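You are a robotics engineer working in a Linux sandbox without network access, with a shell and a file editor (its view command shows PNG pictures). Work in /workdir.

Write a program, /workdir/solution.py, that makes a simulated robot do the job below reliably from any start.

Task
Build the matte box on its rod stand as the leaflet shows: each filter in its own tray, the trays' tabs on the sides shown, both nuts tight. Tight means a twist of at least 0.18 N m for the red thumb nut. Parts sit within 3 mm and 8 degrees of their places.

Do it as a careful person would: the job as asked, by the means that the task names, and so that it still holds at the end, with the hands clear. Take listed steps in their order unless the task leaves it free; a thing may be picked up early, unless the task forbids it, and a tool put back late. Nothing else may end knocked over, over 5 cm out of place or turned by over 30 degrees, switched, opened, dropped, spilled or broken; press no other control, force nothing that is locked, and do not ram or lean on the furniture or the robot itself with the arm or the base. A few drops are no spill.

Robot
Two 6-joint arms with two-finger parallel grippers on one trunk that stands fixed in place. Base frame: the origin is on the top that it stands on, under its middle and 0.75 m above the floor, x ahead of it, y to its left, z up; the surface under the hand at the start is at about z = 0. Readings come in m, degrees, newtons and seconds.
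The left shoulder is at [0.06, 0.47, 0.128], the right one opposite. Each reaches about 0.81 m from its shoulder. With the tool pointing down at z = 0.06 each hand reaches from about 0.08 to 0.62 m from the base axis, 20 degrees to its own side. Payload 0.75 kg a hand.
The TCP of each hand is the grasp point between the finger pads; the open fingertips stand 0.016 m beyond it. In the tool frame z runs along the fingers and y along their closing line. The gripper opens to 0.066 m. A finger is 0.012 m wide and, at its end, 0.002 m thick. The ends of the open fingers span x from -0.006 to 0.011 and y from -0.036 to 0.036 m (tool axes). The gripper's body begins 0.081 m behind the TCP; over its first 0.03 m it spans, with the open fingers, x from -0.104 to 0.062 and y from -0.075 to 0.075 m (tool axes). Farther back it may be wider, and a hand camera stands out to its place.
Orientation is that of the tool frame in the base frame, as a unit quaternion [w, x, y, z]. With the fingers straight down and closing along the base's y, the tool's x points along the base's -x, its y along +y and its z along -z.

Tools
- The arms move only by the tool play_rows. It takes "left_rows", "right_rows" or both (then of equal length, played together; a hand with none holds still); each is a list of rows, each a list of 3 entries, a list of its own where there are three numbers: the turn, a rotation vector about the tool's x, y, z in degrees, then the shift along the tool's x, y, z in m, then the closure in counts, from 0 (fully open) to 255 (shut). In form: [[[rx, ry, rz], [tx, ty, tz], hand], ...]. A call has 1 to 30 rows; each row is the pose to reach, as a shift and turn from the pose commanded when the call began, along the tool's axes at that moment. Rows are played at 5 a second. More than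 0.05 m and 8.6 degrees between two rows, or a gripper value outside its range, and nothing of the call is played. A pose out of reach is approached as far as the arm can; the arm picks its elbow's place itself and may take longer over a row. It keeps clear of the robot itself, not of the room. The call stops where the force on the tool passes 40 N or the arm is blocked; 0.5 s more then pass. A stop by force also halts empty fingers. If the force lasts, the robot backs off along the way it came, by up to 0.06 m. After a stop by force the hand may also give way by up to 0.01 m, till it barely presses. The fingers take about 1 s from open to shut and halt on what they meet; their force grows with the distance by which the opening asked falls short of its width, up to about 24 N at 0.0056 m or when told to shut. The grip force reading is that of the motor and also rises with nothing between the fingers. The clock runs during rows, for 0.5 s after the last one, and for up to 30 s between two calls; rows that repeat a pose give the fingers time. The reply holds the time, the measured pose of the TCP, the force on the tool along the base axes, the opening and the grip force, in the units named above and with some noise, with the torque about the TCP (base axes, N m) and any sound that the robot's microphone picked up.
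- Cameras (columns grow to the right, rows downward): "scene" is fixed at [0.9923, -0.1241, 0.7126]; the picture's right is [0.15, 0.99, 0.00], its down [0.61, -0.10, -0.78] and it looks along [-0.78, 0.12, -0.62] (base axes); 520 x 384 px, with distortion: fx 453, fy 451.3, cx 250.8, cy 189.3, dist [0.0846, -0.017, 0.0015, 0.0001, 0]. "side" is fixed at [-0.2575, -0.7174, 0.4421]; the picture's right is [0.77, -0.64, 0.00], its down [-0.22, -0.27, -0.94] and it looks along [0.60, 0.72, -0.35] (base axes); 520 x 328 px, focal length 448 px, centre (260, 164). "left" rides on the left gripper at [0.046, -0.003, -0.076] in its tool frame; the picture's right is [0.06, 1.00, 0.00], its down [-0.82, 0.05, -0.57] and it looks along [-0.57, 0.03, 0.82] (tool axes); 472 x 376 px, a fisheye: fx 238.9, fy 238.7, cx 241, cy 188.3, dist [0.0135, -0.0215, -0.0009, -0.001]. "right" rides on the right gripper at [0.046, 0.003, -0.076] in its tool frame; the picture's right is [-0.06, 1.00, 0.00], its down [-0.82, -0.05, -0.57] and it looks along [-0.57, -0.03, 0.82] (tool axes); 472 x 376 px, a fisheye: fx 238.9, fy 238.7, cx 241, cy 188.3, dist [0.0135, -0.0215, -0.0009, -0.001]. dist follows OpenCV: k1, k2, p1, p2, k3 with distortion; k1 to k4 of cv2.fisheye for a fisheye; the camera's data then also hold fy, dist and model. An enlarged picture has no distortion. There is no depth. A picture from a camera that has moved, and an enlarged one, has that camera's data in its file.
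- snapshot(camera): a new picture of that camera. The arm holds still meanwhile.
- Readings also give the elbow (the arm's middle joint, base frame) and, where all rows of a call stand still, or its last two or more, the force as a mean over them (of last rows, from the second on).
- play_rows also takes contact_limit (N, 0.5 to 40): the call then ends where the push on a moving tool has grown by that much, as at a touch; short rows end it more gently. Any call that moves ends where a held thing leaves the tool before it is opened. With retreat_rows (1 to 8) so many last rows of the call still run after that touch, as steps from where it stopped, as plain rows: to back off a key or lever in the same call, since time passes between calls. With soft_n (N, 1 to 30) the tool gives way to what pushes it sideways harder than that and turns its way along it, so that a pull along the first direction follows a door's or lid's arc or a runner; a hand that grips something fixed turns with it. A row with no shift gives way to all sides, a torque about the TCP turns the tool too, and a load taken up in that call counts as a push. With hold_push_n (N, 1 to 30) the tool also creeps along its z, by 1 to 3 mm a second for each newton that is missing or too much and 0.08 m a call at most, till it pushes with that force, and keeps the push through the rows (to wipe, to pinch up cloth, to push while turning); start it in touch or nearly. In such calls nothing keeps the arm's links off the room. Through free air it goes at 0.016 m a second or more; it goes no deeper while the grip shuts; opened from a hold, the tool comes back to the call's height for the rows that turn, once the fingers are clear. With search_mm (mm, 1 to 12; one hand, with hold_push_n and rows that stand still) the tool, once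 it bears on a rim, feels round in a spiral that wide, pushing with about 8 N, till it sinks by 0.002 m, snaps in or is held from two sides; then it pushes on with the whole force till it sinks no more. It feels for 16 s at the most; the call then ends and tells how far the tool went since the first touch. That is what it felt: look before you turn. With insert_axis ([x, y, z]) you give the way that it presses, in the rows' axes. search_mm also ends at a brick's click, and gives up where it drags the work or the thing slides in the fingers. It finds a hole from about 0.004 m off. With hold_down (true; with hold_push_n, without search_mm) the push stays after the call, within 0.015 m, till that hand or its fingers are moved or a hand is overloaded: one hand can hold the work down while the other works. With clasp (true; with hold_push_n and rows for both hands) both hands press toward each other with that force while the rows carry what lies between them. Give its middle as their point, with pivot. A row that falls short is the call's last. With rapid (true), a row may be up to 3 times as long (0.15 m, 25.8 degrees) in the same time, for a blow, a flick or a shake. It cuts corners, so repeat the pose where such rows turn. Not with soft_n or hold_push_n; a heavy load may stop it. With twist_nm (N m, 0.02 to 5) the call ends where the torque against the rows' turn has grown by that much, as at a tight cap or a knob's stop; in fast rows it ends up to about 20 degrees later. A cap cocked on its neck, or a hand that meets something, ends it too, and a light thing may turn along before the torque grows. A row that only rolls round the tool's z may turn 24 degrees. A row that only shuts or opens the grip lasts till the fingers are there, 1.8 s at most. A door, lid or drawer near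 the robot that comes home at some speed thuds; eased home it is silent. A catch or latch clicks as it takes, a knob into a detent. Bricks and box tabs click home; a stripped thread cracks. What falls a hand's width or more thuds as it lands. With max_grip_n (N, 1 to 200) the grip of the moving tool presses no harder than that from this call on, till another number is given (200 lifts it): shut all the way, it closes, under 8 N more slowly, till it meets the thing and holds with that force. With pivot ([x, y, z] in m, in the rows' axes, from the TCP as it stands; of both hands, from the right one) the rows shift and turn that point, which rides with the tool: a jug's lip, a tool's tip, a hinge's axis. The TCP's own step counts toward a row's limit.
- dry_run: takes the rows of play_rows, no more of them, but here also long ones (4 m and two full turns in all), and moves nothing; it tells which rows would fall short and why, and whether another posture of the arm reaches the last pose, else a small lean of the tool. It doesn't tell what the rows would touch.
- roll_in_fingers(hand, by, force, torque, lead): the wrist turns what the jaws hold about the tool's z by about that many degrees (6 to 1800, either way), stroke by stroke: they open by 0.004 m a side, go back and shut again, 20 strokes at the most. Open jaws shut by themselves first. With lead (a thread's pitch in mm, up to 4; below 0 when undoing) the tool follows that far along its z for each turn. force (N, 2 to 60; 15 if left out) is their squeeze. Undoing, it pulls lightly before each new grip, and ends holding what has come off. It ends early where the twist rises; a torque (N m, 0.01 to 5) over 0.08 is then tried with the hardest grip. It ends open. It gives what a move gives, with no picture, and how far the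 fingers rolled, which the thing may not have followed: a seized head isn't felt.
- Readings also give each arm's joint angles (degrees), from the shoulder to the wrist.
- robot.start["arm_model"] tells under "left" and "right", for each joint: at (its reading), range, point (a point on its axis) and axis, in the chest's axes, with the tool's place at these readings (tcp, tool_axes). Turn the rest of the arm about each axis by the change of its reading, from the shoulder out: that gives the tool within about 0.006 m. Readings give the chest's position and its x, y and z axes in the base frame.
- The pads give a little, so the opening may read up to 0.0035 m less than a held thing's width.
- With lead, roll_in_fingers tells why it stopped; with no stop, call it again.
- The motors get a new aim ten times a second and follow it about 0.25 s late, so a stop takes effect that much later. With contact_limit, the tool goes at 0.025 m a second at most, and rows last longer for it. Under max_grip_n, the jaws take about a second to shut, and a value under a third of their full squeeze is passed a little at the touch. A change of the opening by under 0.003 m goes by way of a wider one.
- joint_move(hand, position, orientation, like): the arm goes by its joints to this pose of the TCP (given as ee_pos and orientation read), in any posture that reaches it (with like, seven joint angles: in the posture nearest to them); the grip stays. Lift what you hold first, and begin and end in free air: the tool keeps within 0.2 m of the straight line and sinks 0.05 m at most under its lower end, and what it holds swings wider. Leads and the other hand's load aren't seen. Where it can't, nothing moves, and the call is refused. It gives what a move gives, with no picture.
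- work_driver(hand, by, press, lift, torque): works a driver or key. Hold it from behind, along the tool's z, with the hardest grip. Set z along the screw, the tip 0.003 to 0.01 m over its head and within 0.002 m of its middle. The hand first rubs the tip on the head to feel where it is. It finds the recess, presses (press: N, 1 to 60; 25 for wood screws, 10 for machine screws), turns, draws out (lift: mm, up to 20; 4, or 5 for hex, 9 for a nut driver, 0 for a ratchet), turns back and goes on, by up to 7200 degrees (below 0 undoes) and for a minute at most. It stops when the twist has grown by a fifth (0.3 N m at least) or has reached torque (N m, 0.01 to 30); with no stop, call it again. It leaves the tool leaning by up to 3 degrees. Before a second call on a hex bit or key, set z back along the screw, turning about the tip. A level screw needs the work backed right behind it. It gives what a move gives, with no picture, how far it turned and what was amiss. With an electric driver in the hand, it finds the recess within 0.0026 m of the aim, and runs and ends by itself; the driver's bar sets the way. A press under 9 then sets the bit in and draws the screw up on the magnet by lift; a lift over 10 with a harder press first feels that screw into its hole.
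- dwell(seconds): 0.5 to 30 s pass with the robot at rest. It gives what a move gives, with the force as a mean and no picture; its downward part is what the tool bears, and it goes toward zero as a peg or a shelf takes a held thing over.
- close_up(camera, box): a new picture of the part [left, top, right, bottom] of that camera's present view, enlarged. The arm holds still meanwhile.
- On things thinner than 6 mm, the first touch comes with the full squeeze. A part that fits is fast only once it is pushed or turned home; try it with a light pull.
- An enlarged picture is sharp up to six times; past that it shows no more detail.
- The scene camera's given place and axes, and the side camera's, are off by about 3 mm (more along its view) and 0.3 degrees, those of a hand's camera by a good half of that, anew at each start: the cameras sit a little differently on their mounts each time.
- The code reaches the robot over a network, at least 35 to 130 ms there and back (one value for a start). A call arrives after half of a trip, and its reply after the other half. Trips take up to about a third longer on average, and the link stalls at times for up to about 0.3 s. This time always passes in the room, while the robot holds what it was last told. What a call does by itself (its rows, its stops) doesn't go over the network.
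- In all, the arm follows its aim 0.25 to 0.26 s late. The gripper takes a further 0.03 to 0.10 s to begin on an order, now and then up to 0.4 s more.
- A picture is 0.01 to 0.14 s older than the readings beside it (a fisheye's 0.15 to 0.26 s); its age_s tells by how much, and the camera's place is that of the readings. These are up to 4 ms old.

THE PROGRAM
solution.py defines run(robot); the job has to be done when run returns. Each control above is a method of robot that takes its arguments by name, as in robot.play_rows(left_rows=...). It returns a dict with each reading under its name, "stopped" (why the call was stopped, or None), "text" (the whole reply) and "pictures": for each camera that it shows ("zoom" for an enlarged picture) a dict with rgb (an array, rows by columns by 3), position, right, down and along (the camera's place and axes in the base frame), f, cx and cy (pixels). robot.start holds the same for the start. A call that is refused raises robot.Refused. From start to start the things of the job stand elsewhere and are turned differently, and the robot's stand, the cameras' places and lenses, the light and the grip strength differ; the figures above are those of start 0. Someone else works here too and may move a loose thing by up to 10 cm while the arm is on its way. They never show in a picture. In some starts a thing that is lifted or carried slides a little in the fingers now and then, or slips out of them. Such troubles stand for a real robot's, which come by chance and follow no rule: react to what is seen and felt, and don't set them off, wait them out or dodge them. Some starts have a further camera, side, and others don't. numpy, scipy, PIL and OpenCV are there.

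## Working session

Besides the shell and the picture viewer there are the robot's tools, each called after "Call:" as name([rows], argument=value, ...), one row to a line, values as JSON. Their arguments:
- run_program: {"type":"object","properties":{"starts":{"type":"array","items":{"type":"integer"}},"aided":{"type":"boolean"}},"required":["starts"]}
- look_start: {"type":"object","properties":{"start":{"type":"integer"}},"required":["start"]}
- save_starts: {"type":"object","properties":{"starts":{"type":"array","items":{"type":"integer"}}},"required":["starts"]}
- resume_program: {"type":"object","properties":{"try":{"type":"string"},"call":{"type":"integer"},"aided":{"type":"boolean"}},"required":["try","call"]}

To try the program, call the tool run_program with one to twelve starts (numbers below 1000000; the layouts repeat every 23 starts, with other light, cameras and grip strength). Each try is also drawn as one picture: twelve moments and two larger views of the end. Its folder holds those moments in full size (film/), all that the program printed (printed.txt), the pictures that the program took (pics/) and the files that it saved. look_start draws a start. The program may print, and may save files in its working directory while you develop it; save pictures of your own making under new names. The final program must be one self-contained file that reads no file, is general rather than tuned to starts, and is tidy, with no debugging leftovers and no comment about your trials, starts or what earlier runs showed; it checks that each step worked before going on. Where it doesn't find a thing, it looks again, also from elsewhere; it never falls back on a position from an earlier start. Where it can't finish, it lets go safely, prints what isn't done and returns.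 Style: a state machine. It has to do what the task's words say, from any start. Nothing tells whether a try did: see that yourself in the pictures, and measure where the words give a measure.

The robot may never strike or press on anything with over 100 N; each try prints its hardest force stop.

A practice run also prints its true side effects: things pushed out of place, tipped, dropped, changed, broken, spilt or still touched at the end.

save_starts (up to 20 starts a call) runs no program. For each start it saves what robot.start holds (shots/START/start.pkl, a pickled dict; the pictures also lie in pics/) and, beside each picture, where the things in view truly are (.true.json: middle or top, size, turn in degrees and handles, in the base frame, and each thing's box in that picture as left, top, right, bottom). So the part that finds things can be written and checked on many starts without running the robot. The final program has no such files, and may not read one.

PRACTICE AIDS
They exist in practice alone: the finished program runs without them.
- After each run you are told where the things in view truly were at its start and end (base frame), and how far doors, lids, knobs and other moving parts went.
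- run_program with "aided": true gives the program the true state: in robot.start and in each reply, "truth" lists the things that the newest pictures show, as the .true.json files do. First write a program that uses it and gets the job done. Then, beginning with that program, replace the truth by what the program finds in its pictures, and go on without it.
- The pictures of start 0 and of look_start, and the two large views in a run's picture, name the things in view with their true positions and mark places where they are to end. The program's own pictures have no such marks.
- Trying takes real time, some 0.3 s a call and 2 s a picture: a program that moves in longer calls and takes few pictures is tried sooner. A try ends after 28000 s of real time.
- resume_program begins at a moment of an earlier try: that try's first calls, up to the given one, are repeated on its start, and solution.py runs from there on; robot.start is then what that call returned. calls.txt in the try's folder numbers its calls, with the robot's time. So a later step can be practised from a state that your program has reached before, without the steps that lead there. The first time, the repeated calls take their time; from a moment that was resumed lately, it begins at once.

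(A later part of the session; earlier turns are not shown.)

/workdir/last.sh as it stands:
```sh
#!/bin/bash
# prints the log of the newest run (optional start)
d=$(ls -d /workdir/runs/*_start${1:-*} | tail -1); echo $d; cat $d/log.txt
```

```bash
cd /workdir && cat dev/b.py dev/run.py dev/sub.py; cat src/a_geom.py src/c_models.py
```

```text
exec(open('/workdir/dev/run.py').read())
import io
G=globals()
def _names():
    d={}
    for k,v in G.items():
        if (isinstance(v,type) and v.__module__==Builder.__module__) or isinstance(v,Shape): d.setdefault(id(v),k)
    return d
class Pk(pickle.Pickler):
    def persistent_id(s,o):
        if isinstance(o,Spy): return 'spy'
        if isinstance(o,State): return 'State.'+o.name
        if isinstance(o,Grip): return None
        return s.names.get(id(o)) if isinstance(o,(type,Shape)) else None
class Un(pickle.Unpickler):
    def persistent_load(s,p): return s.spy if p=='spy' else eval(p,G)
def save_ck(w):
    with open('ck%04d.pkl'%w.robot.n,'wb') as f:
        p=Pk(f); p.names=_names(); p.dump(w)
def load_ck(path,spy):
    u=Un(open(path,'rb')); u.spy=spy; return u.load()
def ck(n,s,call,spy=None): return load_ck('/workdir/runs/%03d_start%d/ck%04d.pkl'%(n,s,call),spy)
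NAMES={'housing':'filter housing','hood':'lens hood','flag':'top flag','blue tray':'blue filter tray','yellow tray':'yellow filter tray','grey filter':'grey square filter','orange filter':'orange square filter'}
def true_of(thing):
    t=W.robot.truth
    if 'matte box kit board' not in t or thing.link is None: return ''
    b=np.array(t['matte box kit board']['centre'])*(1,1,0)+(0,0,.011)
    c=[t[n] for n in ([NAMES[thing.name]] if thing.name in NAMES else ['red thumb nut','red thumb nut2']) if n in t]
    if not c: return ''
    c=min(c,key=lambda c:np.linalg.norm(c['centre']-b-thing.middle))
    return 'TRUE-BELIEF %s yaw %s tilt %s'%(np.round((c['centre']-b-thing.middle)/MM,1),c['yaw'],c['tilt'])
def pz(T): return '(%.1f %.1f %.1f h%.0f l%.1f)'%(*(T[:3,3]/MM),heading(T),lean(T))
STOP=lambda w:False
TIGHT=lambda sw,stopped:None
class Halt(BaseException): pass
SAVE=True; T00=time.time()
def note(*a):
    k=a[0]; n='#%d'%W.robot.n
    if k=='state':
        w=a[1]; save_ck(w); log('==',w.state.name,w.todo[0].thing.name if w.todo else '',n,'t %.0f real %.0f cpu %.0f'%(w.reply.get('time',0),time.time()-T00,time.process_time()))
        if STOP(w): raise Halt
    elif k=='orient':
        p,f=a[1:]; p.quality=(round(float(f.merit()),2),f.support()[1])
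        if W.state.name=='CALIBRATE' or (not p.sure and p.quality[1]>40): keep(p,'orient',SAVE); log('   orient',n,p.arm.name,'pic',len(SHOTS)-1,p.quality,'moved',pose_error(p.tool.expected,p.tool.T)/UNITS)
    elif k=='scan': keep(a[1],'scan',False); log('   scan',n,a[1].arm.name,'pic',len(SHOTS)-1,a[1].quality)
    elif k=='candidate': pass
    elif k=='coarse': EXTRA['coarse']=a[1].merit(a[2],1.22)
    elif k=='found':
        t,m,T=a[1:]; log('   found',t.name,m,pz(T) if T is not None else None,true_of(Thing(t.name,t.shape,T)))
    elif k=='nut':
        t,p,link,found=a[1:]; link.T=t.T; keep(p,'nut zoom',SAVE); log('   nut',n,'pic',len(SHOTS)-1,pz(t.T),' '.join('%.2f/%d'%(m,lean(T)) for m,T in sorted(found,key=lambda i:-i[0])[:7]),'flip %.2f'%found[1][0],true_of(t))
    elif k=='leg':
        l=a[1]; log('   leg',l.thing.name,l.kind,l.arm.name,'lean',l.grip.leaning,'merit %.1f'%l.merit,'goal',pz(l.goal),'then lean %d'%l.then.grip.leaning if l.then else '')
    elif k=='check': log('   check',a[1].name,a[2],pz(a[1].T),true_of(a[1]))
    elif k=='measure':
        _,t,fit,pics,host=a; k0=len(SHOTS)
        for p in pics: keep(p,t.name+(' zoom' if p.model is None else ''),SAVE)
        sd=fit.spread(t.link) if t.link in fit.columns else np.zeros(6)
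        log('   measure',t.name,n,'pics %d-%d'%(k0,len(SHOTS)-1),' '.join('%s%.2f/%d'%(p.arm.name[0],*p.quality) for p in pics if p.model),'merit %.2f>%.2f'%(EXTRA['coarse'],fit.merit(t.link,1.5)),'moved',np.round(tw(inv(t.link.expected)@t.link.T),1),'sd %.2f %.2f'%(sd[:3].max(),sd[3:].max()),
            'host %s'%np.round(tw(inv(host.link.expected)@host.link.T),1) if host else '',true_of(t) if not t.holder else '')
    elif k=='nut height': log('   nut height',n,'%.1f'%a[1],'housing',pz(a[2].T),'h %.2f'%heading(a[2].T),true_of(a[2]),'nut',true_of(W.seat.thing))
    elif k=='tighten':
        sw=a[4]; r=W.reply; log('   tighten',n,a[1],'twist',a[2],'turned %.0f'%a[3],'F',r[sw.arm.name+'_ft_force'],'M',r[sw.arm.name+'_wrist_torque'],'w',r[sw.arm.name+'_width'],r[sw.arm.name+'_grip_force'],'err',pose_error(sw.arm.T,sw.tool(sw.first+a[3]))[:3]/MM)
        TIGHT(sw,a[1])
    else: log('  ',k,n,*a[1:])
def build(resume=None,stop=None,patch=None):
    def run(robot):
        global W,STOP
        spy=Spy(robot)
        if resume:
            W=ck(*resume,spy); spy.n=resume[2]
        else: W=Builder(spy)
        if stop: STOP=stop
        try:
            if patch: patch(W)
            W.run()
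        except Halt: pass
        except Exception: log(traceback.format_exc()); print(traceback.format_exc()[-500:])
        log('END real %.0f s, robot %.0f s, calls %d'%(time.time()-T00,W.reply.get('time',0),spy.n))
        pickle.dump(dict(shots=SHOTS,calls=spy.calls,start=spy.start,extra=EXTRA),open('recs.pkl','wb'))
    return run
exec(open('/workdir/dev/cal2.py').read())
import time,traceback
def log(*a):
    with open('log.txt','a') as f: print(*[np.round(x,2) if isinstance(x,(np.ndarray,float,np.floating)) else x for x in a],file=f)
class Spy:
    """numbers and logs the calls"""
    def __init__(s,r): s.r=r; s.start=r.start; s.Refused=r.Refused; s.n=0; s.calls=[]; s.truth={}; s.take(r.start)
    def take(s,rep):
        seen={}
        for t in rep.get('truth') or []: seen[t['name']+('2' if t['name'] in seen else '')]=t
        s.truth.update(seen)
    def __getattr__(s,name):
        def f(**kw):
            rep=getattr(s.r,name)(**kw); s.n+=1; s.take(rep)
            if kw.get('camera') in('scene','side'): EXTRA.setdefault('fixed',[]).append((name,kw,rep['pictures']))
            s.calls.append((name,kw,{k:v for k,v in rep.items() if k not in('pictures',)}))
            for l in rep['text'].split('\n'):
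                if any(x in l for x in('sound','heard','crack','click','thud')) and not l.startswith('truth'): log('   #',s.n,'SOUND',l[:150])
            if rep.get('stopped'): log('   #',s.n,name,'STOPPED',rep['stopped'])
            return rep
        return f
SHOTS=[]; EXTRA={}
def keep(p,tag,save=True):
    if p is None: return
    SHOTS.append(dict(tag=tag,arm=p.arm.name,data=p.data,tool=p.tool.T.copy(),mount=p.arm.mount.T.copy(),width=p.arm.width,q=p.arm.now.copy(),
        quality=getattr(p,'quality',None),base=p.arm.base.copy(),offsets=p.arm.offsets.copy(),
        things={t.name:(t.holder.name if t.holder else None,t.T.copy()) for t in W.things}))
    if save: Image.fromarray(overlay(p,1.5 if p.model else 1.5,label=tag)).save('ov%03d.png'%(len(SHOTS)-1))
def tboard(w,name):
    t=w.robot.truth; b=t['matte box kit board']['centre']
    return shift(-b[0],-b[1],-0.011)@tpose(t[name])
def harness(body):
    def run(robot):
        global W
        spy=Spy(robot); W=globals().get("Builder",Hands)(spy); t0=time.time()
        try: body(W)
        except Exception: log(traceback.format_exc()); print(traceback.format_exc()[-600:])
        log('END real %.0f s, robot %.0f s, calls %d'%(time.time()-t0,W.reply.get('time',0),spy.n))
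        pickle.dump(dict(shots=SHOTS,calls=spy.calls,start=spy.start,extra=EXTRA),open('recs.pkl','wb'))
    return run
def begin(w):
    for a in w.arms: w.fit_mount(a)
    w.rebase(w.find_board()[0])
def true_things(w):
    for t,n in((w.housing,'filter housing'),(w.hood,'lens hood'),(w.flag,'top flag'),(w.nuts[0],'red thumb nut'),(w.nuts[1],'red thumb nut2')):
        if n in w.robot.truth: t.put(tboard(w,n))
def go(w,arm,q,tag=''):
    if q is None: log(tag,'no posture'); return False
    t0=time.time(); ok=w.travel(arm,q)
    log(tag,arm.name,'travel',ok,'dq',(arm.now-q)/DEG,'err',pose_error(arm.T,arm.pose_at(q))/UNITS,'%.1fs'%(time.time()-t0)); return ok
def orient(w,arm,tag,fitted=()):
    before=arm.tool.T.copy(); sp=arm.spread; p=w.orient(arm); keep(p,tag)
    log('  orient',len(SHOTS)-1,tag,p.sure,p.quality,'spread',np.array(sp),'moved',pose_error(before,arm.tool.T)/UNITS,'offs',arm.offsets/DEG,'base',tw(inv(arm.base)))
    return p
def ball(P,r): return np.array(P)+r*np.vstack([np.eye(3),-np.eye(3)])
def photo(w,arm,P,az,dip,d,radii,tag,fitted=(),margin=0.02):
    wishes=[(az+da,dip+dd,d+e,ro) for e in(0,.03,.06) for dd in(0,8,16) for da in(0,-12,12) for ro in (0,)]
    if not go(w,arm,w.view_posture(arm,np.array(P),wishes,margin=margin),'%s %d %d'%(tag,az,dip)): return
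    orient(w,arm,tag,fitted)
    for r in radii:
        P2,r=(r if isinstance(r,tuple) else (P,r))
        keep(w.close_up(arm,ball(P2,r),fitted),tag+' zoom')
def recs(n,s): return pickle.load(open('/workdir/runs/%03d_start%d/recs.pkl'%(n,s),'rb'))
def raw(sh,ks,scale=1.0,gamma=0.65,cols=4,out='/workdir/view/a.png'):
    ims=[]
    for k in ks:
        im=(255*(np.asarray(sh[k]['data']['rgb'])/255.)**gamma).astype(np.uint8); im=cv2.resize(im,None,fx=scale,fy=scale,interpolation=cv2.INTER_AREA)
        cv2.putText(im,'%d %s'%(k,sh[k]['tag']),(3,12),cv2.FONT_HERSHEY_SIMPLEX,0.42,(255,255,0),1,cv2.LINE_AA); ims.append(im)
    sheet(ims,out,cols)
def fixed_bodies():
    B=[Body(BOARD,[]),Body(STAND,[Link(on_board(-110,-5))])]
    for y,a,s,r in((150,-90,TRAY,TRAY_RACK),(208,90,TRAY,TRAY_RACK),(262,-90,FILTER,FILTER_RACK),(312,-90,FILTER,FILTER_RACK)):
        B+=[Body(s,[Link(on_board(-160,y,a))]),Body(r,[Link(on_board(-160,y,a))])]
    return B
def mkpics(sh,ks,extra,spread=(2.5,0.5),fixed=True):
    links={}; out=[]
    for k in ks:
        s=sh[k]; j=k
        while sh[j]['tag'].endswith('zoom'): j-=1
        if j not in links: links[j]=Link(sh[j]['tool'],spread)
        l=links[j]; d=Link(inv(sh[j]['tool'])@s['tool']) if j!=k and gap(sh[j]['tool'],s['tool'])[0]<0.0 else Link(np.eye(4))
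        fing=[Body(FINGERS[u],[l,Link(shift(0,u*s['width']/2,0))],False) for u in SIDES]
        p=Picture(s['data'],[l,d,Link(s['mount'])],(fixed_bodies() if fixed else [])+extra+fing); p.k=k; out.append(p)
    return out

def show(w,arm,tag=''):
    r=w.reply; n=arm.name
    log('  ',tag,'#',w.robot.n,'T',tw(arm.T)[:3],'w %.1f'%(arm.width*1000),'g',arm.squeeze,'F',r.get(n+'_mean force',r[n+'_ft_force']),'M',r[n+'_wrist_torque'],'t',r.get('time'))
def text(w): 
    t=w.reply['text']; log('   TEXT',' | '.join(l for l in t.split('\n') if not l.startswith(('left_','right_','chest','time'))))
PINCH=np.array([4.2,0,13])*MM
def grasp(point,closing,approach):
    z,y=unit(approach),unit(closing); R=np.c_[np.cross(y,z),y,z]
    return pose(R,np.array(point)*MM-R@PINCH)
def locate(w,arm,thing,spread,tag='loc'):
    p=orient(w,arm,tag); T0=thing.T.copy()
    z=w.close_up(arm,apply(thing.T,thing.shape.points),[thing]); p.bodies=w.bodies([thing]); thing.link.trust(spread)
    Fit([p],(4,2.5,1.5),5); f=Fit([p,z],(10,6,3,1.5,1),7); w.learn(f); keep(z,tag+' zoom')
    log('  locate',thing.name,f.support(thing.shape),'moved',pose_error(T0,thing.T)/UNITS,'sd',f.spread(thing.link))
    thing.link.trust(None)
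def note(*a):
    if a[0]=='measure':
        _,first,fit,pics=a; k0=len(SHOTS)
        for p in pics: keep(p,first.name+(' zoom' if p.model is None else ''))
        log('  measure',first.name,'#%d'%W.robot.n,'pics %d-%d'%(k0,len(SHOTS)-1),[p.quality for p in pics if p.model],'share %.2f'%fit.share,'moved',tw(inv(first.link.expected)@first.link.T),'sd',fit.spread(first.link) if first.link in fit.columns else None)
    else: log('  ',a[0],'#%d'%W.robot.n,*a[1:])
def verdict(w,thing,name):
    t=w.robot.truth.get(name); 
    if t: log('TRUTH',name,tw(tboard(w,name))[[0,1,2,5]],'tilt',t['tilt'],'believed',tw(thing.T))
def sub(f,a,b,n=1):
    f='/workdir/src/'+f if '/' not in f else f
    s=open(f).read(); assert a in s,(f,a); open(f,'w').write(s.replace(a,b) if n==0 else s.replace(a,b,n))
from contextlib import suppress
from enum import Enum, auto
from functools import cached_property
from itertools import product

import cv2
import numpy as np
from scipy.sparse.csgraph import dijkstra
from scipy.spatial.transform import Rotation

MM = 1e-3
DEG = np.pi / 180
UP = np.array([0.0, 0.0, 1.0])


# ---------------------------------------------------------------- poses (4 x 4 matrices)

def unit(v):
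    v = np.asarray(v, float)
    return v / (np.linalg.norm(v, axis=-1, keepdims=True) + 1e-12)


def pose(rotation=None, position=(0, 0, 0)):
    T = np.eye(4)
    if rotation is not None:
        T[:3, :3] = rotation
    T[:3, 3] = position
    return T


def shift(x=0.0, y=0.0, z=0.0):
    return pose(None, (x, y, z))


def rotvec_matrix(v):
    return cv2.Rodrigues(np.asarray(v, float))[0]


def matrix_rotvec(R):
    return Rotation.from_matrix(R).as_rotvec()


def turn(axis, degrees):
    axis = np.eye(3)["xyz".index(axis)] if isinstance(axis, str) else unit(axis)
    return pose(rotvec_matrix(axis * degrees * DEG))


def inv(T):
    return pose(T[:3, :3].T, -T[:3, :3].T @ T[:3, 3])


def apply(T, points):
    return np.asarray(points, float) @ T[:3, :3].T + T[:3, 3]


def from_twist(v):
    return pose(rotvec_matrix(v[3:]), v[:3])


def to_twist(T):
    return np.r_[T[:3, 3], matrix_rotvec(T[:3, :3])]


def adjoint(T):
    """Takes twists along the axes of this pose to those of its parent frame."""
    A = np.kron(np.eye(2), T[:3, :3])
    A[:3, 3:] = np.cross(T[:3, 3], T[:3, :3].T).T
    return A


def blend(A, B, s):
    return A @ from_twist(s * to_twist(inv(A) @ B))


def gap(A, B):
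    """Distance (m) and angle (degrees) between two poses."""
    v = to_twist(inv(A) @ B)
    return np.linalg.norm(v[:3]), np.linalg.norm(v[3:]) / DEG


def heading(T):
    return np.arctan2(T[1, 0] - T[0, 1], T[0, 0] + T[1, 1]) / DEG


def lean(T):
    return np.arccos(np.clip(T[2, 2], -1, 1)) / DEG


def wrap(degrees):
    return (degrees + 180.0) % 360.0 - 180.0


def around(point, radius):
    return np.asarray(point) + radius * np.vstack([np.eye(3), -np.eye(3)])


def note(*words):
    pass
# ---------------------------------------------------------------- the kit and the robot, in mm
# A part's frame has its origin under its middle, z up, and x toward the front of the finished matte box.
# The board's frame has its origin in the middle of its top, and x toward the leaflet.

SIDES = (-1, 1)


def rack(length, width, height, wall):
    return Shape([box(s * (width / 2 - wall), s * width / 2, -length / 2, length / 2, 0, height, bevel=0.5) for s in SIDES]
                 + [box(wall - width / 2, width / 2 - wall, s * (length / 2 - wall), s * length / 2, 0, height, bevel=0.5)
                    for s in SIDES])


def finger(s):
    def section(z, x0, x1, inner, outer):
        return [(x0, s * inner, z), (x1, s * inner, z), (x1, s * outer, z), (x0, s * outer, z)]

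    tip, waist, root = section(16, -0.7, 9.2, -0.76, 0.3), section(-30, -16.2, 18.3, 3.25, 20.4), section(-60, -31, 22, 5, 27)
    return Shape([Piece(tip, waist), Piece(waist, root, drawn=False), rod(19, -50, 13, "y", s * 5, s * 27, 8, drawn=False),
                  box(-27, 22, s * 5, s * 27, -81, -60, drawn=False)])


BOARD = Shape([box(-260, 260, -340, 340, -11, -1, bevel=2), box(-255, 255, -335, 335, -1, -0.2)], crispness=0.2)
LEAFLET = Shape([prism([(64.3, 0), (66.5, 0), (199, 264), (197, 265)], "y", -210, 210),
                 prism([(68, 0), (257, 0), (190, 245)], "y", -140, 140, drawn=False)])
TRAY_RACK, FILTER_RACK, FLAG_HOLDER = rack(124, 21.4, 20, 5), rack(112, 15.4, 20, 5), rack(49.6, 21.4, 16, 8)
FLAG_REST = Shape([box(-5, 5, -30, 30, 0, 39, bevel=0.8)])
STAND = Shape([box(-105, 105, -50, 50, 0, 10.7, bevel=2), box(-73, 31.7, -47.8, 47.8, 17.3, 40.1, bevel=2),
               box(-105, -85.6, -44.4, 44.4, 10.7, 39.4, bevel=2)]
              + [rod(-50, s * 28, 3, "z", 40.1, 60, 12) for s in SIDES]
              + [rod(s * 30, 28.6, 7.5, "x", -85.6, 55.3, 16) for s in SIDES])
HOUSING = Shape([box(-49, 8.6, -46, 46, 0, 6, bevel=0.2), box(8.6, 13.3, -62, 62, 0, 106, bore=(0, 59, 40), bevel=0.1),
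                 box(13.3, 49, -62, 62, 0, 6, bevel=0.5)]
                + [box(13.3, 49, s * 57, s * 62, 6, 106, bevel=0.7) for s in SIDES]
                + [box(x, x + 2.5, s * 50, s * 57, 6, 106, bevel=0.7) for s in SIDES for x in (24.7, 38.6, 46.5)],
                ring(0, 59, 40, "x", 8.6, 48) + ring(0, 59, 40, "x", 13.3, 48)
                + ring(-32, -28, 3.7, "z", 6, 12) + ring(-32, 28, 3.7, "z", 6, 12))
TRAY = Shape([box(-5, 5, -56, 56, 0, 5.4, bevel=1), box(-5, 5, 51, 78, 102, 130, bevel=1.3)]
             + [box(-5, 5, s * 51, s * 56, 5.4, 106, bevel=1) for s in SIDES]
             + [box(u * 2.7, u * 5, s * 46.3, s * 51, 5.4, 106, bevel=0.5) for s in SIDES for u in SIDES])
FILTER = Shape([box(-2, 2, -50, 50, 0, 100, bevel=0.4)])
HOOD = Shape([box(-32, -28.3, -56, 56, 0, 100, bevel=0.4),
              Piece([(-28.3, -46, 0), (-28.3, 46, 0), (-28.3, 46, 97.3), (-28.3, -46, 97.3)],
                    [(32, -78, 0), (32, 78, 0), (32, 78, 108), (32, -78, 108)]),
              box(-7.7, 11.4, -22, 22, 97, 122, bevel=1)],
             frame([(-0.45, -16.5, 122), (4.2, -16.5, 122), (4.2, 16.5, 122), (-0.45, 16.5, 122)])
             + frame([(-32, -43.5, 8), (-32, 43.5, 8), (-32, 43.5, 92), (-32, -43.5, 92)]))
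FLAG_PLATE = [(-29, -22.5), (-3, -75), (45, -75), (45, 75), (-3, 75), (-29, 22.5)]
FLAG = Shape([box(-45, -29, -20, 20, 17, 40, bevel=1.3), box(-39, -35, -16, 16, 0, 17, bevel=0.5),
              Piece(*([(x, y, z + (x + 29) * 0.32) for x, y in FLAG_PLATE] for z in (22, 24.3)))])
NUT = Shape([cone((10.5, 0), (10.5, 4)), cone((12.3, 4), (13, 4.65)), cone((13, 4.65), (13, 13.35)), cone((13, 13.35), (12.3, 14))],
            ring(0, 0, 4, "z", 14, 16) + ring(0, 0, 4, "z", 0, 16))

FINGERS = {s: finger(s) for s in SIDES}
HAND = Shape([box(-32, 22, -77, 77, -108, -81), box(22, 63, -16, 16, -104, -79), box(-38, 20, -32, 32, -200, -105),
              box(-108, -38, -28, 28, -148, -103)])
FOREARM = Shape([box(-30, 30, -38, 38, -20, 325)])
UPPER_ARM = Shape([box(-55, 45, -45, 45, -30, 335)])
ARM_BASE = Shape([rod(0, 0, 105, "z", -128, -50, 12), rod(0, 0, 65, "z", -50, 35, 12)])
POLE = Shape([rod(0, 0, 55, "z", 0, 600, 12)])
```

```bash
cd /workdir && ./last.sh 0 | awk '/== SCREW/{f=1} f' | grep -v "stroke" | cut -c1-200 | head -70; echo; ./last.sh 22 | tail -30 | cut -c1-200
```

```text
== SCREW first nut #162 t 346 real 468 cpu 108
   swing #162 left 20 125 45
   measure first nut #168 pics 61-62 l0.71/241 merit 0.79>0.77 moved [ 0.4 -0.1  0.6 -0.2  0.2 -0. ] sd 0.26 0.36 host [ 1.3  0.   0.1  0.1 -0.5 -0. ] TRUE-BELIEF [ 0.1  0.4 -1.1] yaw -164.0 tilt 0
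   nut height #168 7.1 housing (-110.7 11.3 40.5 h-90 l0.6) h -89.98 TRUE-BELIEF [ 0.5  0.2 -0.5] yaw -90.0 tilt 0 nut TRUE-BELIEF [ 0.1  0.4 -1.1] yaw -164.0 tilt 0
   reach #170 [ 0.38 -0.03 -1.59  0.12  0.09 -0.11] [ 0.03 -0.39 -1.12 -0.04  0.02  0.12]
   measure first nut #190 pics 63-64 l0.63/215 merit 0.81>0.72 moved [ 0.2 -0.8  0.2 -0.5 -0.1  0. ] sd 0.19 0.32 host [-0.7  0.5 -0.   0.  -0.   0.7] TRUE-BELIEF [ 0.7  0.2 -1.6] yaw -31.0 tilt 0
   nut height #190 3.6 housing (-110.2 12.0 40.5 h-89 l0.6) h -89.25 TRUE-BELIEF [ 0.1  0.5 -0.5] yaw -90.0 tilt 0 nut TRUE-BELIEF [ 0.7  0.2 -1.6] yaw -31.0 tilt 0
   measure first nut #209 pics 65-66 l0.70/209 merit 0.76>0.78 moved [-0.3 -0.   0.  -0.6 -0.2  0.1] sd 0.13 0.32 host [ 0.1 -0.2  0.  -0.  -0.1 -0.2] TRUE-BELIEF [-0.  -0.3 -0. ] yaw -173.0 tilt 0
   nut height #209 0.0 housing (-110.5 11.9 40.5 h-89 l0.7) h -89.44 TRUE-BELIEF [ 0.3  0.5 -0.5] yaw -90.0 tilt 0 nut TRUE-BELIEF [-0.  -0.3 -0. ] yaw -173.0 tilt 0
   tighten #211 False twist 0.2 turned 76 F [-3.7, 3.4, 2.5] M [0.05, 0.06, 0.2] w 0.02 24.2 err [ 3.15  1.81 -1.07]
   EXP TRUE-BELIEF [-0.  -0.3 -0. ] yaw 178.0 tilt 0
   tighten #216 False twist 0.09 turned 76 F [-8.8, 10.0, -0.3] M [0.02, -0.14, 0.09] w 0.02 23.9 err [ 1.59  0.28 -0.  ]
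   EXP TRUE-BELIEF [-0.  -0.3 -0. ] yaw 177.0 tilt 0
   tighten #221 False twist 0.15 turned 76 F [-9.7, 11.1, 0.4] M [-0.06, -0.16, 0.15] w 0.02 24.0 err [ 1.99  0.85 -0.76]
   EXP TRUE-BELIEF [-0.  -0.3 -0. ] yaw 176.0 tilt 0
   tighten #226 False twist 0.1 turned 76 F [-9.5, 11.0, -0.5] M [-0.04, -0.14, 0.1] w 0.02 23.9 err [ 2.04  1.   -1.  ]
   EXP TRUE-BELIEF [-0.  -0.3 -0. ] yaw 175.0 tilt 0
   tighten #231 False twist 0.16 turned 76 F [-9.2, 10.6, 0.6] M [-0.13, -0.07, 0.16] w 0.02 24.1 err [1.65 0.2  0.1 ]
   EXP TRUE-BELIEF [-0.  -0.3 -0. ] yaw 174.0 tilt 0
   tighten #236 False twist 0.17 turned 76 F [-8.8, 8.8, -0.6] M [-0.09, -0.12, 0.17] w 0.02 24.0 err [ 3.84  2.44 -0.36]
   EXP TRUE-BELIEF [-0.  -0.3 -0. ] yaw 173.0 tilt 0
   tighten #241 False twist 0.19 turned 76 F [-9.5, 11.8, 0.1] M [-0.04, -0.1, 0.19] w 0.02 24.0 err [ 2.06  0.64 -0.13]
   EXP TRUE-BELIEF [-0.  -0.3 -0. ] yaw 173.0 tilt 0
   tighten #246 False twist 0.16 turned 76 F [-9.8, 12.7, 1.1] M [-0.05, -0.12, 0.16] w 0.02 23.6 err [ 1.79  0.78 -0.72]
   EXP TRUE-BELIEF [-0.  -0.3 -0. ] yaw 172.0 tilt 0
   measure first nut #252 pics 67-68 l0.68/244 merit 0.78>0.82 moved [-0.1  0.1  0.8 -0.3 -0.  -0. ] sd 0.23 0.36 host [-0.4 -0.1 -0.  -0.   0.2 -1. ] TRUE-BELIEF [-0.1 -0.1 -0.8] yaw 172.0 tilt 0
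   nut height #252 0.8 housing (-110.6 12.3 40.5 h-90 l0.5) h -90.48 TRUE-BELIEF [ 0.4  0.3 -0.5] yaw -90.0 tilt 0 nut TRUE-BELIEF [-0.1 -0.1 -0.8] yaw 172.0 tilt 0
   SETBACK #252 SCREW the first nut isn't tight
== RECOVER first nut #252 t 693 real 939 cpu 117
== SURVEY first nut #252 t 693 real 939 cpu 117
== PLAN first nut #252 t 693 real 939 cpu 117
== SCREW first nut #252 t 693 real 939 cpu 117
   swing #252 left 20 125 45
   measure first nut #256 pics 69-70 l0.68/224 merit 0.82>0.82 moved [-0.3 -0.1 -0.3 -0.1  0.   0. ] sd 0.25 0.36 host [-0.  -0.2 -0.   0.1 -0.2  0.4] TRUE-BELIEF [ 0.1 -0.3 -0.6] yaw 172.0 tilt 0
   nut height #256 0.6 housing (-110.8 12.4 40.5 h-90 l0.6) h -90.10 TRUE-BELIEF [ 0.6  0.1 -0.5] yaw -90.0 tilt 0 nut TRUE-BELIEF [ 0.1 -0.3 -0.6] yaw 172.0 tilt 0
   reach #258 [-0.6  -1.02 -1.97  0.01  0.19 -0.06] [-0.13  1.1   0.06  0.08 -0.11  0.16]
   tighten #261 False twist 0.21 turned 76 F [-8.8, 10.0, 0.3] M [-0.05, -0.12, 0.21] w 0.02 24.2 err [2.86 0.7  0.58]
   EXP TRUE-BELIEF [ 0.1 -0.3 -0.6] yaw 171.0 tilt 0
   tighten #266 False twist 0.16 turned 77 F [-7.7, 9.8, 0.1] M [0.04, -0.03, 0.16] w 0.02 23.8 err [3.09 0.88 0.29]
   EXP TRUE-BELIEF [ 0.1 -0.3 -0.6] yaw 171.0 tilt 0
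   tighten #271 False twist 0.15 turned 77 F [-8.8, 7.7, -0.8] M [-0.11, -0.13, 0.15] w 0.02 24.2 err [6.55 4.34 0.89]
   EXP TRUE-BELIEF [ 0.1 -0.3 -0.6] yaw 170.0 tilt 0
   tighten #276 False twist 0.23 turned 77 F [-6.9, 3.6, 0.0] M [-0.12, -0.13, 0.23] w 0.02 24.0 err [10.9   8.54 -0.44]
   EXP TRUE-BELIEF [ 0.1 -0.3 -0.6] yaw 169.0 tilt 0
   tighten #281 False twist 0.24 turned 76 F [-8.4, 10.8, 0.0] M [-0.01, -0.12, 0.24] w 0.03 23.9 err [-3.06 -1.98  1.52]
   EXP TRUE-BELIEF [ 4.1 -0.3 -0.6] yaw 167.0 tilt 0
   tighten #286 False twist 0.23 turned 76 F [-7.2, 9.9, -0.3] M [-0.06, -0.11, 0.23] w 0.03 24.3 err [-2.09 -0.64  1.12]
   EXP TRUE-BELIEF [ 4.1 -0.3 -0.6] yaw 166.0 tilt 0
   tighten #291 False twist 0.25 turned 76 F [-8.7, 11.2, -0.5] M [-0.05, -0.07, 0.25] w 0.03 24.4 err [-2.02 -0.66  0.7 ]
   EXP TRUE-BELIEF [ 4.1 -0.3 -0.6] yaw 166.0 tilt 0
   tighten #296 False twist 0.26 turned 76 F [-6.8, 9.9, 0.1] M [-0.02, -0.08, 0.26] w 0.03 23.9 err [-2.41 -1.39  0.87]
   EXP TRUE-BELIEF [ 4.1 -0.3 -0.6] yaw 165.0 tilt 0
   measure first nut #302 pics 71-72 l0.69/260 merit 0.77>0.80 moved [-0.1 -0.1  0.2 -0.3 -0.  -0. ] sd 0.23 0.35 host [ 0.  -0.  -0.  -0.   0.1 -0.6] TRUE-BELIEF [ 4.  -0.1 -0.8] yaw 165.0 tilt 0
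   nut height #302 0.8 housing (-110.8 12.3 40.5 h-91 l0.5) h -90.67 TRUE-BELIEF [ 3.6  0.2 -0.4] yaw -91.0 tilt 0 nut TRUE-BELIEF [ 4.  -0.1 -0.8] yaw 165.0 tilt 0
   SETBACK #302 SCREW the first nut isn't tight
== RECOVER first nut #302 t 821 real 1115 cpu 122
== SURVEY first nut #302 t 821 real 1115 cpu 122
== PLAN first nut #302 t 821 real 1115 cpu 122
== SCREW first nut #302 t 821 real 1115 cpu 122
   swing #302 left 20 125 45
   measure first nut #306 pics 73-74 l0.72/222 merit 0.79>0.82 moved [-0.1  0.1 -0.4 -0.3  0.1 -0. ] sd 0.24 0.35 host [-0.2  0.  -0.  -0.  -0.1  0.1] TRUE-BELIEF [ 3.8 -0.1 -0.4] yaw 165.0 tilt 0
   nut height #306 0.4 housing (-110.8 12.5 40.4 h-91 l0.6) h -90.55 TRUE-BELIEF [ 3.6  0.  -0.4] yaw -91.0 tilt 0 nut TRUE-BELIEF [ 3.8 -0.1 -0.4] yaw 165.0 tilt 0
   reach #308 [ 2.48 -2.19  2.76 -0.55 -0.48  0.04] [-2.06  2.1  -4.26  0.53  0.52  0.16]
   SETBACK #309 SCREW the fingers didn't get round the nut
== RECOVER first nut #309 t 835 real 1132 cpu 125
== SURVEY first nut #309 t 835 real 1132 cpu 125
== PLAN first nut #309 t 835 real 1133 cpu 125
== SCREW first nut #309 t 835 real 1133 cpu 125
   swing #309 left 20 125 45
   measure first nut #312 pics 75-76 l0.70/223 merit 0.82>0.83 moved [-0.2 -0.   0.1 -0.4  0.  -0.1] sd 0.23 0.35 host [ 0.2  0.1 -0.  -0.  -0.1  0.3] TRUE-BELIEF [ 4.  -0.2 -0.6] yaw 165.0 tilt 0

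== PLAN first nut #82 t 175 real 233 cpu 58
   leg first nut fit right lean 15 merit 14.3 goal (-82.0 45.0 53.0 h-30 l0.0) 
== TAKE first nut #82 t 175 real 233 cpu 58
   measure first nut #88 pics 29-30 r0.46/33 merit 0.83>0.84 moved [-1.1  0.3  0.1  0.4 -0.  -0.7] sd 1.25 0.83  TRUE-BELIEF [ 1.2  0.5 -0.1] yaw -68.0 tilt 0
   reach #92 [-0.08  0.17  0.84  0.12  0.    0.27] [ -2.38  -0.49 -10.23   0.06  -0.02   0.17]
   SETBACK #93 TAKE the fingers missed the first nut
== RECOVER first nut #93 t 201 real 256 cpu 60
== SURVEY first nut #93 t 201 real 256 cpu 60
== PLAN first nut #93 t 201 real 256 cpu 60
   leg first nut fit right lean 15 merit 14.3 goal (-82.0 45.0 53.0 h-0 l0.0) 
== TAKE first nut #93 t 201 real 257 cpu 60
   measure first nut #97 pics 31-32 r0.44/26 merit 0.82>0.84 moved [-0.  -0.1  0.1 -0.2 -0.1 -1.1] sd 1.21 0.91  TRUE-BELIEF [ 1.2  0.5 -0.2] yaw -68.0 tilt 0
   reach #101 [ 0.3   2.78 -8.08  0.87 -0.76 -0.05] [ -5.22   4.09 -29.04   0.86  -0.74  -0.04]
   SETBACK #102 TAKE the fingers missed the first nut
== RECOVER first nut #102 t 214 real 275 cpu 62
== SURVEY first nut #102 t 214 real 275 cpu 62
== PLAN first nut #102 t 214 real 275 cpu 62
   leg first nut fit right lean 15 merit 14.3 goal (-82.0 45.0 53.0 h-0 l0.0) 
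== TAKE first nut #102 t 214 real 275 cpu 62
   measure first nut #106 pics 33-34 r0.40/21 merit 0.82>0.85 moved [ 0.1  0.3  0.   0.1 -0.  -1.2] sd 1.13 0.89  TRUE-BELIEF [ 1.1  0.7 -0.2] yaw -68.0 tilt 0
   reach #109 [-2.6  -0.17 -3.15  0.22 -0.19  0.34] [ -7.79   1.6  -23.94   0.24  -0.19   0.24]
   SETBACK #110 TAKE the fingers missed the first nut
== RECOVER first nut #110 t 224 real 285 cpu 64
== SURVEY first nut #110 t 224 real 285 cpu 64
== PLAN first nut #110 t 224 real 285 cpu 64
   leg first nut fit right lean 15 merit 14.3 goal (-82.0 45.0 53.0 h-30 l0.0) 
== TAKE first nut #110 t 224 real 285 cpu 64
   SETBACK #112 TAKE the right arm found no way
== FINISH first nut #112 t 228 real 289 cpu 64
END real 300 s, robot 249 s, calls 117
```

```bash
cd /workdir && ./last.sh 14 | grep -E "^==|SETBACK|EXP|tighten|swing| leg|nut height" | cut -c1-190 | head -70
```

```text
== CALIBRATE housing #0 t 0 real 0 cpu 1
== SURVEY housing #13 t 32 real 57 cpu 16
== PLAN housing #23 t 48 real 97 cpu 32
   leg housing rest left lean -48 merit 10.4 goal (2.0 40.0 0.0 h180 l0.0) 
== TAKE housing #29 t 69 real 118 cpu 37
== REST housing #38 t 92 real 135 cpu 39
== PLAN housing #46 t 107 real 151 cpu 41
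   leg housing fit right lean -12 merit 14.0 goal (-110.0 13.0 40.0 h-90 l0.0) 
== TAKE housing #46 t 107 real 153 cpu 43
== FIT housing #56 t 132 real 172 cpu 44
== CHECK housing #93 t 200 real 274 cpu 59
== PLAN first nut #99 t 200 real 286 cpu 63
   leg first nut fit right lean 15 merit 14.6 goal (-82.0 45.0 53.0 h30 l0.0) 
== TAKE first nut #99 t 200 real 286 cpu 64
== FIT first nut #110 t 225 real 305 cpu 66
== CHECK first nut #137 t 278 real 380 cpu 79
== SCREW first nut #141 t 278 real 387 cpu 81
   swing #141 right -20 185 120
   nut height #146 7.0 housing (-109.4 13.7 40.7 h-90 l0.2) h -89.78 TRUE-BELIEF [ 0.2 -0.7 -0.7] yaw -90.0 tilt 0 nut TRUE-BELIEF [ 0.2 -0.3 -1. ] yaw -107.0 tilt 0
   nut height #172 2.8 housing (-109.4 13.7 40.7 h-90 l0.3) h -89.96 TRUE-BELIEF [ 0.2 -0.7 -0.7] yaw -90.0 tilt 0 nut TRUE-BELIEF [-0.1 -0.4 -0.8] yaw 75.0 tilt 0
   nut height #191 0.4 housing (-109.5 13.1 40.7 h-89 l0.3) h -89.33 TRUE-BELIEF [ 0.2 -0.2 -0.7] yaw -89.0 tilt 0 nut TRUE-BELIEF [ 0.  -0.3 -0.4] yaw -114.0 tilt 0
   tighten #193 True twist -0.34 turned 22 F [5.0, 9.4, 4.6] M [-0.06, 0.11, -0.34] w 0.02 22.4 err [-5.32 -5.34 -1.23]
   EXP TRUE-BELIEF [ 0.  -0.3 -0.4] yaw -121.0 tilt 0
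   EXP free [-0.01, -0.07, -0.09] TRUE-BELIEF [ 0.  -0.3 -0.4] yaw -121.0 tilt 0
   EXP shut [-0.06, -0.02, 0.05]
   EXP 8 turned 6.8 M [0.02, 0.03, 0.26] F [-4.3, -8.5, -0.6] 0.02 22.5 4] yaw -121.0 tilt 0
   EXP 16 turned 14.3 M [0.14, -0.05, 0.23] F [-5.0, -8.0, -0.7] 0.02 23.6 4] yaw -122.0 tilt 0
   EXP 24 turned 21.8 M [-0.05, 0.14, 0.3] F [-1.0, -4.0, 0.0] 0.02 23.4 4] yaw -122.0 tilt 0
   EXP 32 turned 29.2 M [0.24, -0.16, 0.4] F [-4.5, -8.3, 0.4] 0.02 22.9 4] yaw -122.0 tilt 0
   EXP 40 turned 37.0 M [0.33, -0.12, 0.34] F [-3.0, -5.5, -0.9] 0.02 23.2 4] yaw -123.0 tilt 0
   EXP 48 turned 44.6 M [0.33, -0.13, 0.38] F [-1.8, -4.6, 0.2] 0.02 22.9 4] yaw -123.0 tilt 0
   EXP 56 turned 52.6 M [0.3, -0.12, 0.18] F [-0.4, -0.3, -6.9] 0.02 23.2 4] yaw -123.0 tilt 0
   EXP 64 turned 60.5 M [0.47, -0.35, 0.28] F [-1.6, -1.6, -7.1] 0.02 23.2 4] yaw -123.0 tilt 0
   EXP open [0.13, 0.0, 0.04] TRUE-BELIEF [-1.  -1.3 -0.4] yaw -124.0 tilt 0
   nut height #222 0.8 housing (-109.6 13.1 40.7 h-89 l0.3) h -89.35 TRUE-BELIEF [-0.7 -1.2 -0.7] yaw -89.0 tilt 0 nut TRUE-BELIEF [-0.9 -1.2 -0.8] yaw -124.0 tilt 0
   SETBACK #222 SCREW the first nut isn't tight
== RECOVER first nut #222 t 544 real 721 cpu 93
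== SURVEY first nut #222 t 544 real 721 cpu 93
== PLAN first nut #222 t 544 real 721 cpu 93
== SCREW first nut #222 t 544 real 721 cpu 93
   swing #222 right -14 180 115
   nut height #226 0.7 housing (-109.3 13.0 40.7 h-89 l0.3) h -89.14 TRUE-BELIEF [-0.9 -1.2 -0.7] yaw -89.0 tilt 0 nut TRUE-BELIEF [-1.  -1.3 -0.7] yaw -124.0 tilt 0
   nut height #237 0.4 housing (-109.5 12.7 40.7 h-89 l0.2) h -89.27 TRUE-BELIEF [-0.7 -0.7 -0.7] yaw -89.0 tilt 0 nut TRUE-BELIEF [-1.  -1.1 -0.4] yaw -124.0 tilt 0
   tighten #239 True twist -0.3 turned 23 F [4.1, 6.2, 1.5] M [-0.09, 0.06, -0.3] w 0.02 23.5 err [-4.79 -4.02 -0.47]
   EXP TRUE-BELIEF [-1.  -1.1 -0.4] yaw -126.0 tilt 0
   EXP free [0.02, -0.07, -0.02] TRUE-BELIEF [-1.  -1.1 -0.4] yaw -126.0 tilt 0
   EXP shut [0.01, -0.03, 0.05]
   EXP 8 turned 7.2 M [0.18, -0.1, 0.28] F [-4.4, -8.7, 0.0] 0.02 23.2 4] yaw -126.0 tilt 0
   EXP 16 turned 15.0 M [0.11, -0.05, 0.22] F [-5.2, -8.7, -0.2] 0.02 22.9 4] yaw -126.0 tilt 0
   EXP 24 turned 22.5 M [0.11, -0.08, 0.39] F [-4.0, -6.6, 0.3] 0.02 23.0 4] yaw -126.0 tilt 0
   EXP 32 turned 30.2 M [0.24, -0.15, 0.36] F [-3.9, -7.0, -0.3] 0.02 23.4 4] yaw -126.0 tilt 0
   EXP 40 turned 38.2 M [0.31, -0.19, 0.26] F [-3.0, -4.8, -1.0] 0.02 23.2 4] yaw -127.0 tilt 0
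   EXP 48 turned 45.8 M [0.24, -0.29, 0.43] F [0.1, -0.9, 0.6] 0.02 23.2 4] yaw -127.0 tilt 0
   EXP 56 turned 54.3 M [0.28, -0.11, 0.17] F [1.1, 0.3, -6.2] 0.02 22.9 4] yaw -127.0 tilt 0
   EXP 64 turned 61.9 M [0.24, -0.16, 0.28] F [4.6, 4.2, -4.6] 0.02 23.3 4] yaw -127.0 tilt 0
   EXP open [0.13, -0.03, 0.12] TRUE-BELIEF [-1.  -2.1 -0.4] yaw -127.0 tilt 0
   nut height #269 1.2 housing (-109.1 12.9 40.7 h-89 l0.3) h -88.97 TRUE-BELIEF [-1.1 -2.  -0.7] yaw -90.0 tilt 0 nut TRUE-BELIEF [-1.1 -2.1 -1.2] yaw -127.0 tilt 0
   SETBACK #269 SCREW the first nut isn't tight
== RECOVER first nut #269 t 626 real 840 cpu 101
== SURVEY first nut #269 t 626 real 840 cpu 101
== PLAN first nut #269 t 626 real 840 cpu 101
== SCREW first nut #269 t 626 real 840 cpu 101
   swing #269 right -20 185 120
   nut height #273 2.8 housing (-109.1 13.0 40.7 h-89 l0.1) h -89.14 TRUE-BELIEF [-1.  -2.  -0.7] yaw -90.0 tilt 0 nut TRUE-BELIEF [-1.  -2.1 -2.8] yaw -127.0 tilt 0
   nut height #295 0.5 housing (-109.0 12.9 40.7 h-89 l0.1) h -89.12 TRUE-BELIEF [-1.1 -1.9 -0.7] yaw -90.0 tilt 0 nut TRUE-BELIEF [-1.2 -2.2 -0.5] yaw -128.0 tilt 0
   tighten #297 True twist -0.21 turned 2 F [3.6, 7.5, 3.9] M [-0.08, 0.08, -0.21] w 0.02 23.4 err [ 0.02 -2.36  0.68]
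   EXP TRUE-BELIEF [-1.2 -2.2 -0.5] yaw -128.0 tilt 0
   EXP free [0.01, -0.12, -0.05] TRUE-BELIEF [-1.2 -2.2 -0.5] yaw -128.0 tilt 0
   EXP shut [0.06, 0.02, 0.01]
   EXP 8 turned 6.8 M [-0.11, 0.0, 0.29] F [-0.5, -1.5, 3.5] 0.02 22.7 5] yaw -129.0 tilt 0
```

```bash
cd /workdir && ls runs/027_start22 runs/027_start22/film; ./last.sh 22 | grep -E "found|nut #|leg|check" | cut -c1-200; cat runs/027_start22/calls.txt | sed -n 80,118p | cut -c1-100
```

```text
runs/027_start22:
calls.txt
ck0000.pkl
ck0013.pkl
ck0023.pkl
ck0029.pkl
ck0038.pkl
ck0046.pkl
ck0056.pkl
ck0076.pkl
ck0082.pkl
ck0093.pkl
ck0102.pkl
ck0110.pkl
ck0112.pkl
film
film.png
log.txt
ov000.png
ov001.png
ov002.png
ov003.png
ov009.png
ov010.png
ov011.png
ov012.png
ov013.png
ov014.png
ov015.png
ov016.png
ov017.png
ov018.png
ov019.png
ov020.png
ov021.png
ov022.png
ov023.png
ov024.png
ov025.png
ov026.png
ov027.png
ov028.png
ov029.png
ov030.png
ov031.png
ov032.png
ov033.png
ov034.png
pics
printed.txt
recs.pkl
solution.py

runs/027_start22/film:
00_0s.png
01_16s.png
02_31s.png
03_61s.png
04_79s.png
05_93s.png
06_117s.png
07_130s.png
08_157s.png
09_192s.png
10_214s.png
11_249s.png
   found housing 0.73 (125.5 303.5 -0.4 h166 l0.6) TRUE-BELIEF [-1.1  0.9  0.4] yaw 166.0 tilt 0
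   found hood 0.76 (-112.9 -317.2 -0.3 h1 l0.6) TRUE-BELIEF [-1.5 -0.2  0.3] yaw 0.0 tilt 0
   found flag 0.82 (10.5 -270.5 -2.8 h-89 l1.2) TRUE-BELIEF [-0.3 -1.   2.8] yaw -90.0 tilt 0
   found first nut 1.0 (-250.9 -251.4 0.0 h0 l0.0) TRUE-BELIEF [ 1.9  0.4 -0. ] yaw -68.0 tilt 0
   found second nut 1.0 (-88.9 349.1 -11.0 h0 l0.0) TRUE-BELIEF [-2.1  0.9  5. ] yaw 23.0 tilt 45
   nut #26 pic 9 (-251.1 -252.1 0.0 h-132 l0.0) 1.82/0 1.82/0 1.81/2 1.80/0 1.80/0 1.80/0 1.79/1 flip 1.51 TRUE-BELIEF [ 2.1  1.1 -0. ] yaw -68.0 tilt 0
   nut #29 pic 10 (-90.4 346.6 -3.9 h95 l42.7) 1.74/42 1.74/40 1.74/42 1.66/49 1.61/12 1.60/8 1.60/18 flip 1.41 TRUE-BELIEF [ 0.1 -1.3 -0.3] yaw 23.0 tilt 45
   leg housing rest left lean 36 merit 12.1 goal (-110.0 -29.0 40.0 h-180 l0.0) 
   leg housing fit right lean 0 merit 15.0 goal (-110.0 13.0 40.0 h-90 l0.0) 
   check housing [-0.8   0.41  0.67 -0.93  0.41  0.43] (-109.5 13.9 40.6 h-90 l0.2) TRUE-BELIEF [ 0.3 -0.9 -0.6] yaw -90.0 tilt 0
== PLAN first nut #82 t 175 real 233 cpu 58
   leg first nut fit right lean 15 merit 14.3 goal (-82.0 45.0 53.0 h-30 l0.0) 
== TAKE first nut #82 t 175 real 233 cpu 58
   measure first nut #88 pics 29-30 r0.46/33 merit 0.83>0.84 moved [-1.1  0.3  0.1  0.4 -0.  -0.7] sd 1.25 0.83  TRUE-BELIEF [ 1.2  0.5 -0.1] yaw -68.0 tilt 0
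== RECOVER first nut #93 t 201 real 256 cpu 60
== SURVEY first nut #93 t 201 real 256 cpu 60
== PLAN first nut #93 t 201 real 256 cpu 60
   leg first nut fit right lean 15 merit 14.3 goal (-82.0 45.0 53.0 h-0 l0.0) 
== TAKE first nut #93 t 201 real 257 cpu 60
   measure first nut #97 pics 31-32 r0.44/26 merit 0.82>0.84 moved [-0.  -0.1  0.1 -0.2 -0.1 -1.1] sd 1.21 0.91  TRUE-BELIEF [ 1.2  0.5 -0.2] yaw -68.0 tilt 0
== RECOVER first nut #102 t 214 real 275 cpu 62
== SURVEY first nut #102 t 214 real 275 cpu 62
== PLAN first nut #102 t 214 real 275 cpu 62
   leg first nut fit right lean 15 merit 14.3 goal (-82.0 45.0 53.0 h-0 l0.0) 
== TAKE first nut #102 t 214 real 275 cpu 62
   measure first nut #106 pics 33-34 r0.40/21 merit 0.82>0.85 moved [ 0.1  0.3  0.   0.1 -0.  -1.2] sd 1.13 0.89  TRUE-BELIEF [ 1.1  0.7 -0.2] yaw -68.0 tilt 0
== RECOVER first nut #110 t 224 real 285 cpu 64
== SURVEY first nut #110 t 224 real 285 cpu 64
== PLAN first nut #110 t 224 real 285 cpu 64
   leg first nut fit right lean 15 merit 14.3 goal (-82.0 45.0 53.0 h-30 l0.0) 
== TAKE first nut #110 t 224 real 285 cpu 64
   SETBACK #112 TAKE the right arm found no way
== FINISH first nut #112 t 228 real 289 cpu 64
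80 177.0 s close_up
81 177.1 s close_up
82 177.2 s close_up
83 182.3 s play_rows
84 183.2 s joint_move
85 189.9 s play_rows
86 191.3 s play_rows
87 191.4 s snapshot
88 192.0 s close_up
89 194.6 s play_rows
90 196.1 s play_rows
91 197.5 s play_rows
92 198.7 s play_rows
93 200.8 s play_rows
94 202.6 s play_rows
95 204.9 s play_rows
96 205.0 s snapshot
97 205.5 s close_up
98 207.9 s play_rows
99 209.4 s play_rows
100 210.6 s play_rows
101 211.4 s play_rows
102 213.7 s play_rows
103 214.8 s joint_move
104 216.7 s play_rows
105 216.8 s snapshot
106 217.3 s close_up
107 219.7 s play_rows
108 220.8 s play_rows
109 221.6 s play_rows
110 223.6 s play_rows
111 225.6 s play_rows
112 228.3 s play_rows
113 233.8 s play_rows
114 240.5 s play_rows
115 245.5 s play_rows
116 246.3 s joint_move
117 248.8 s play_rows
```

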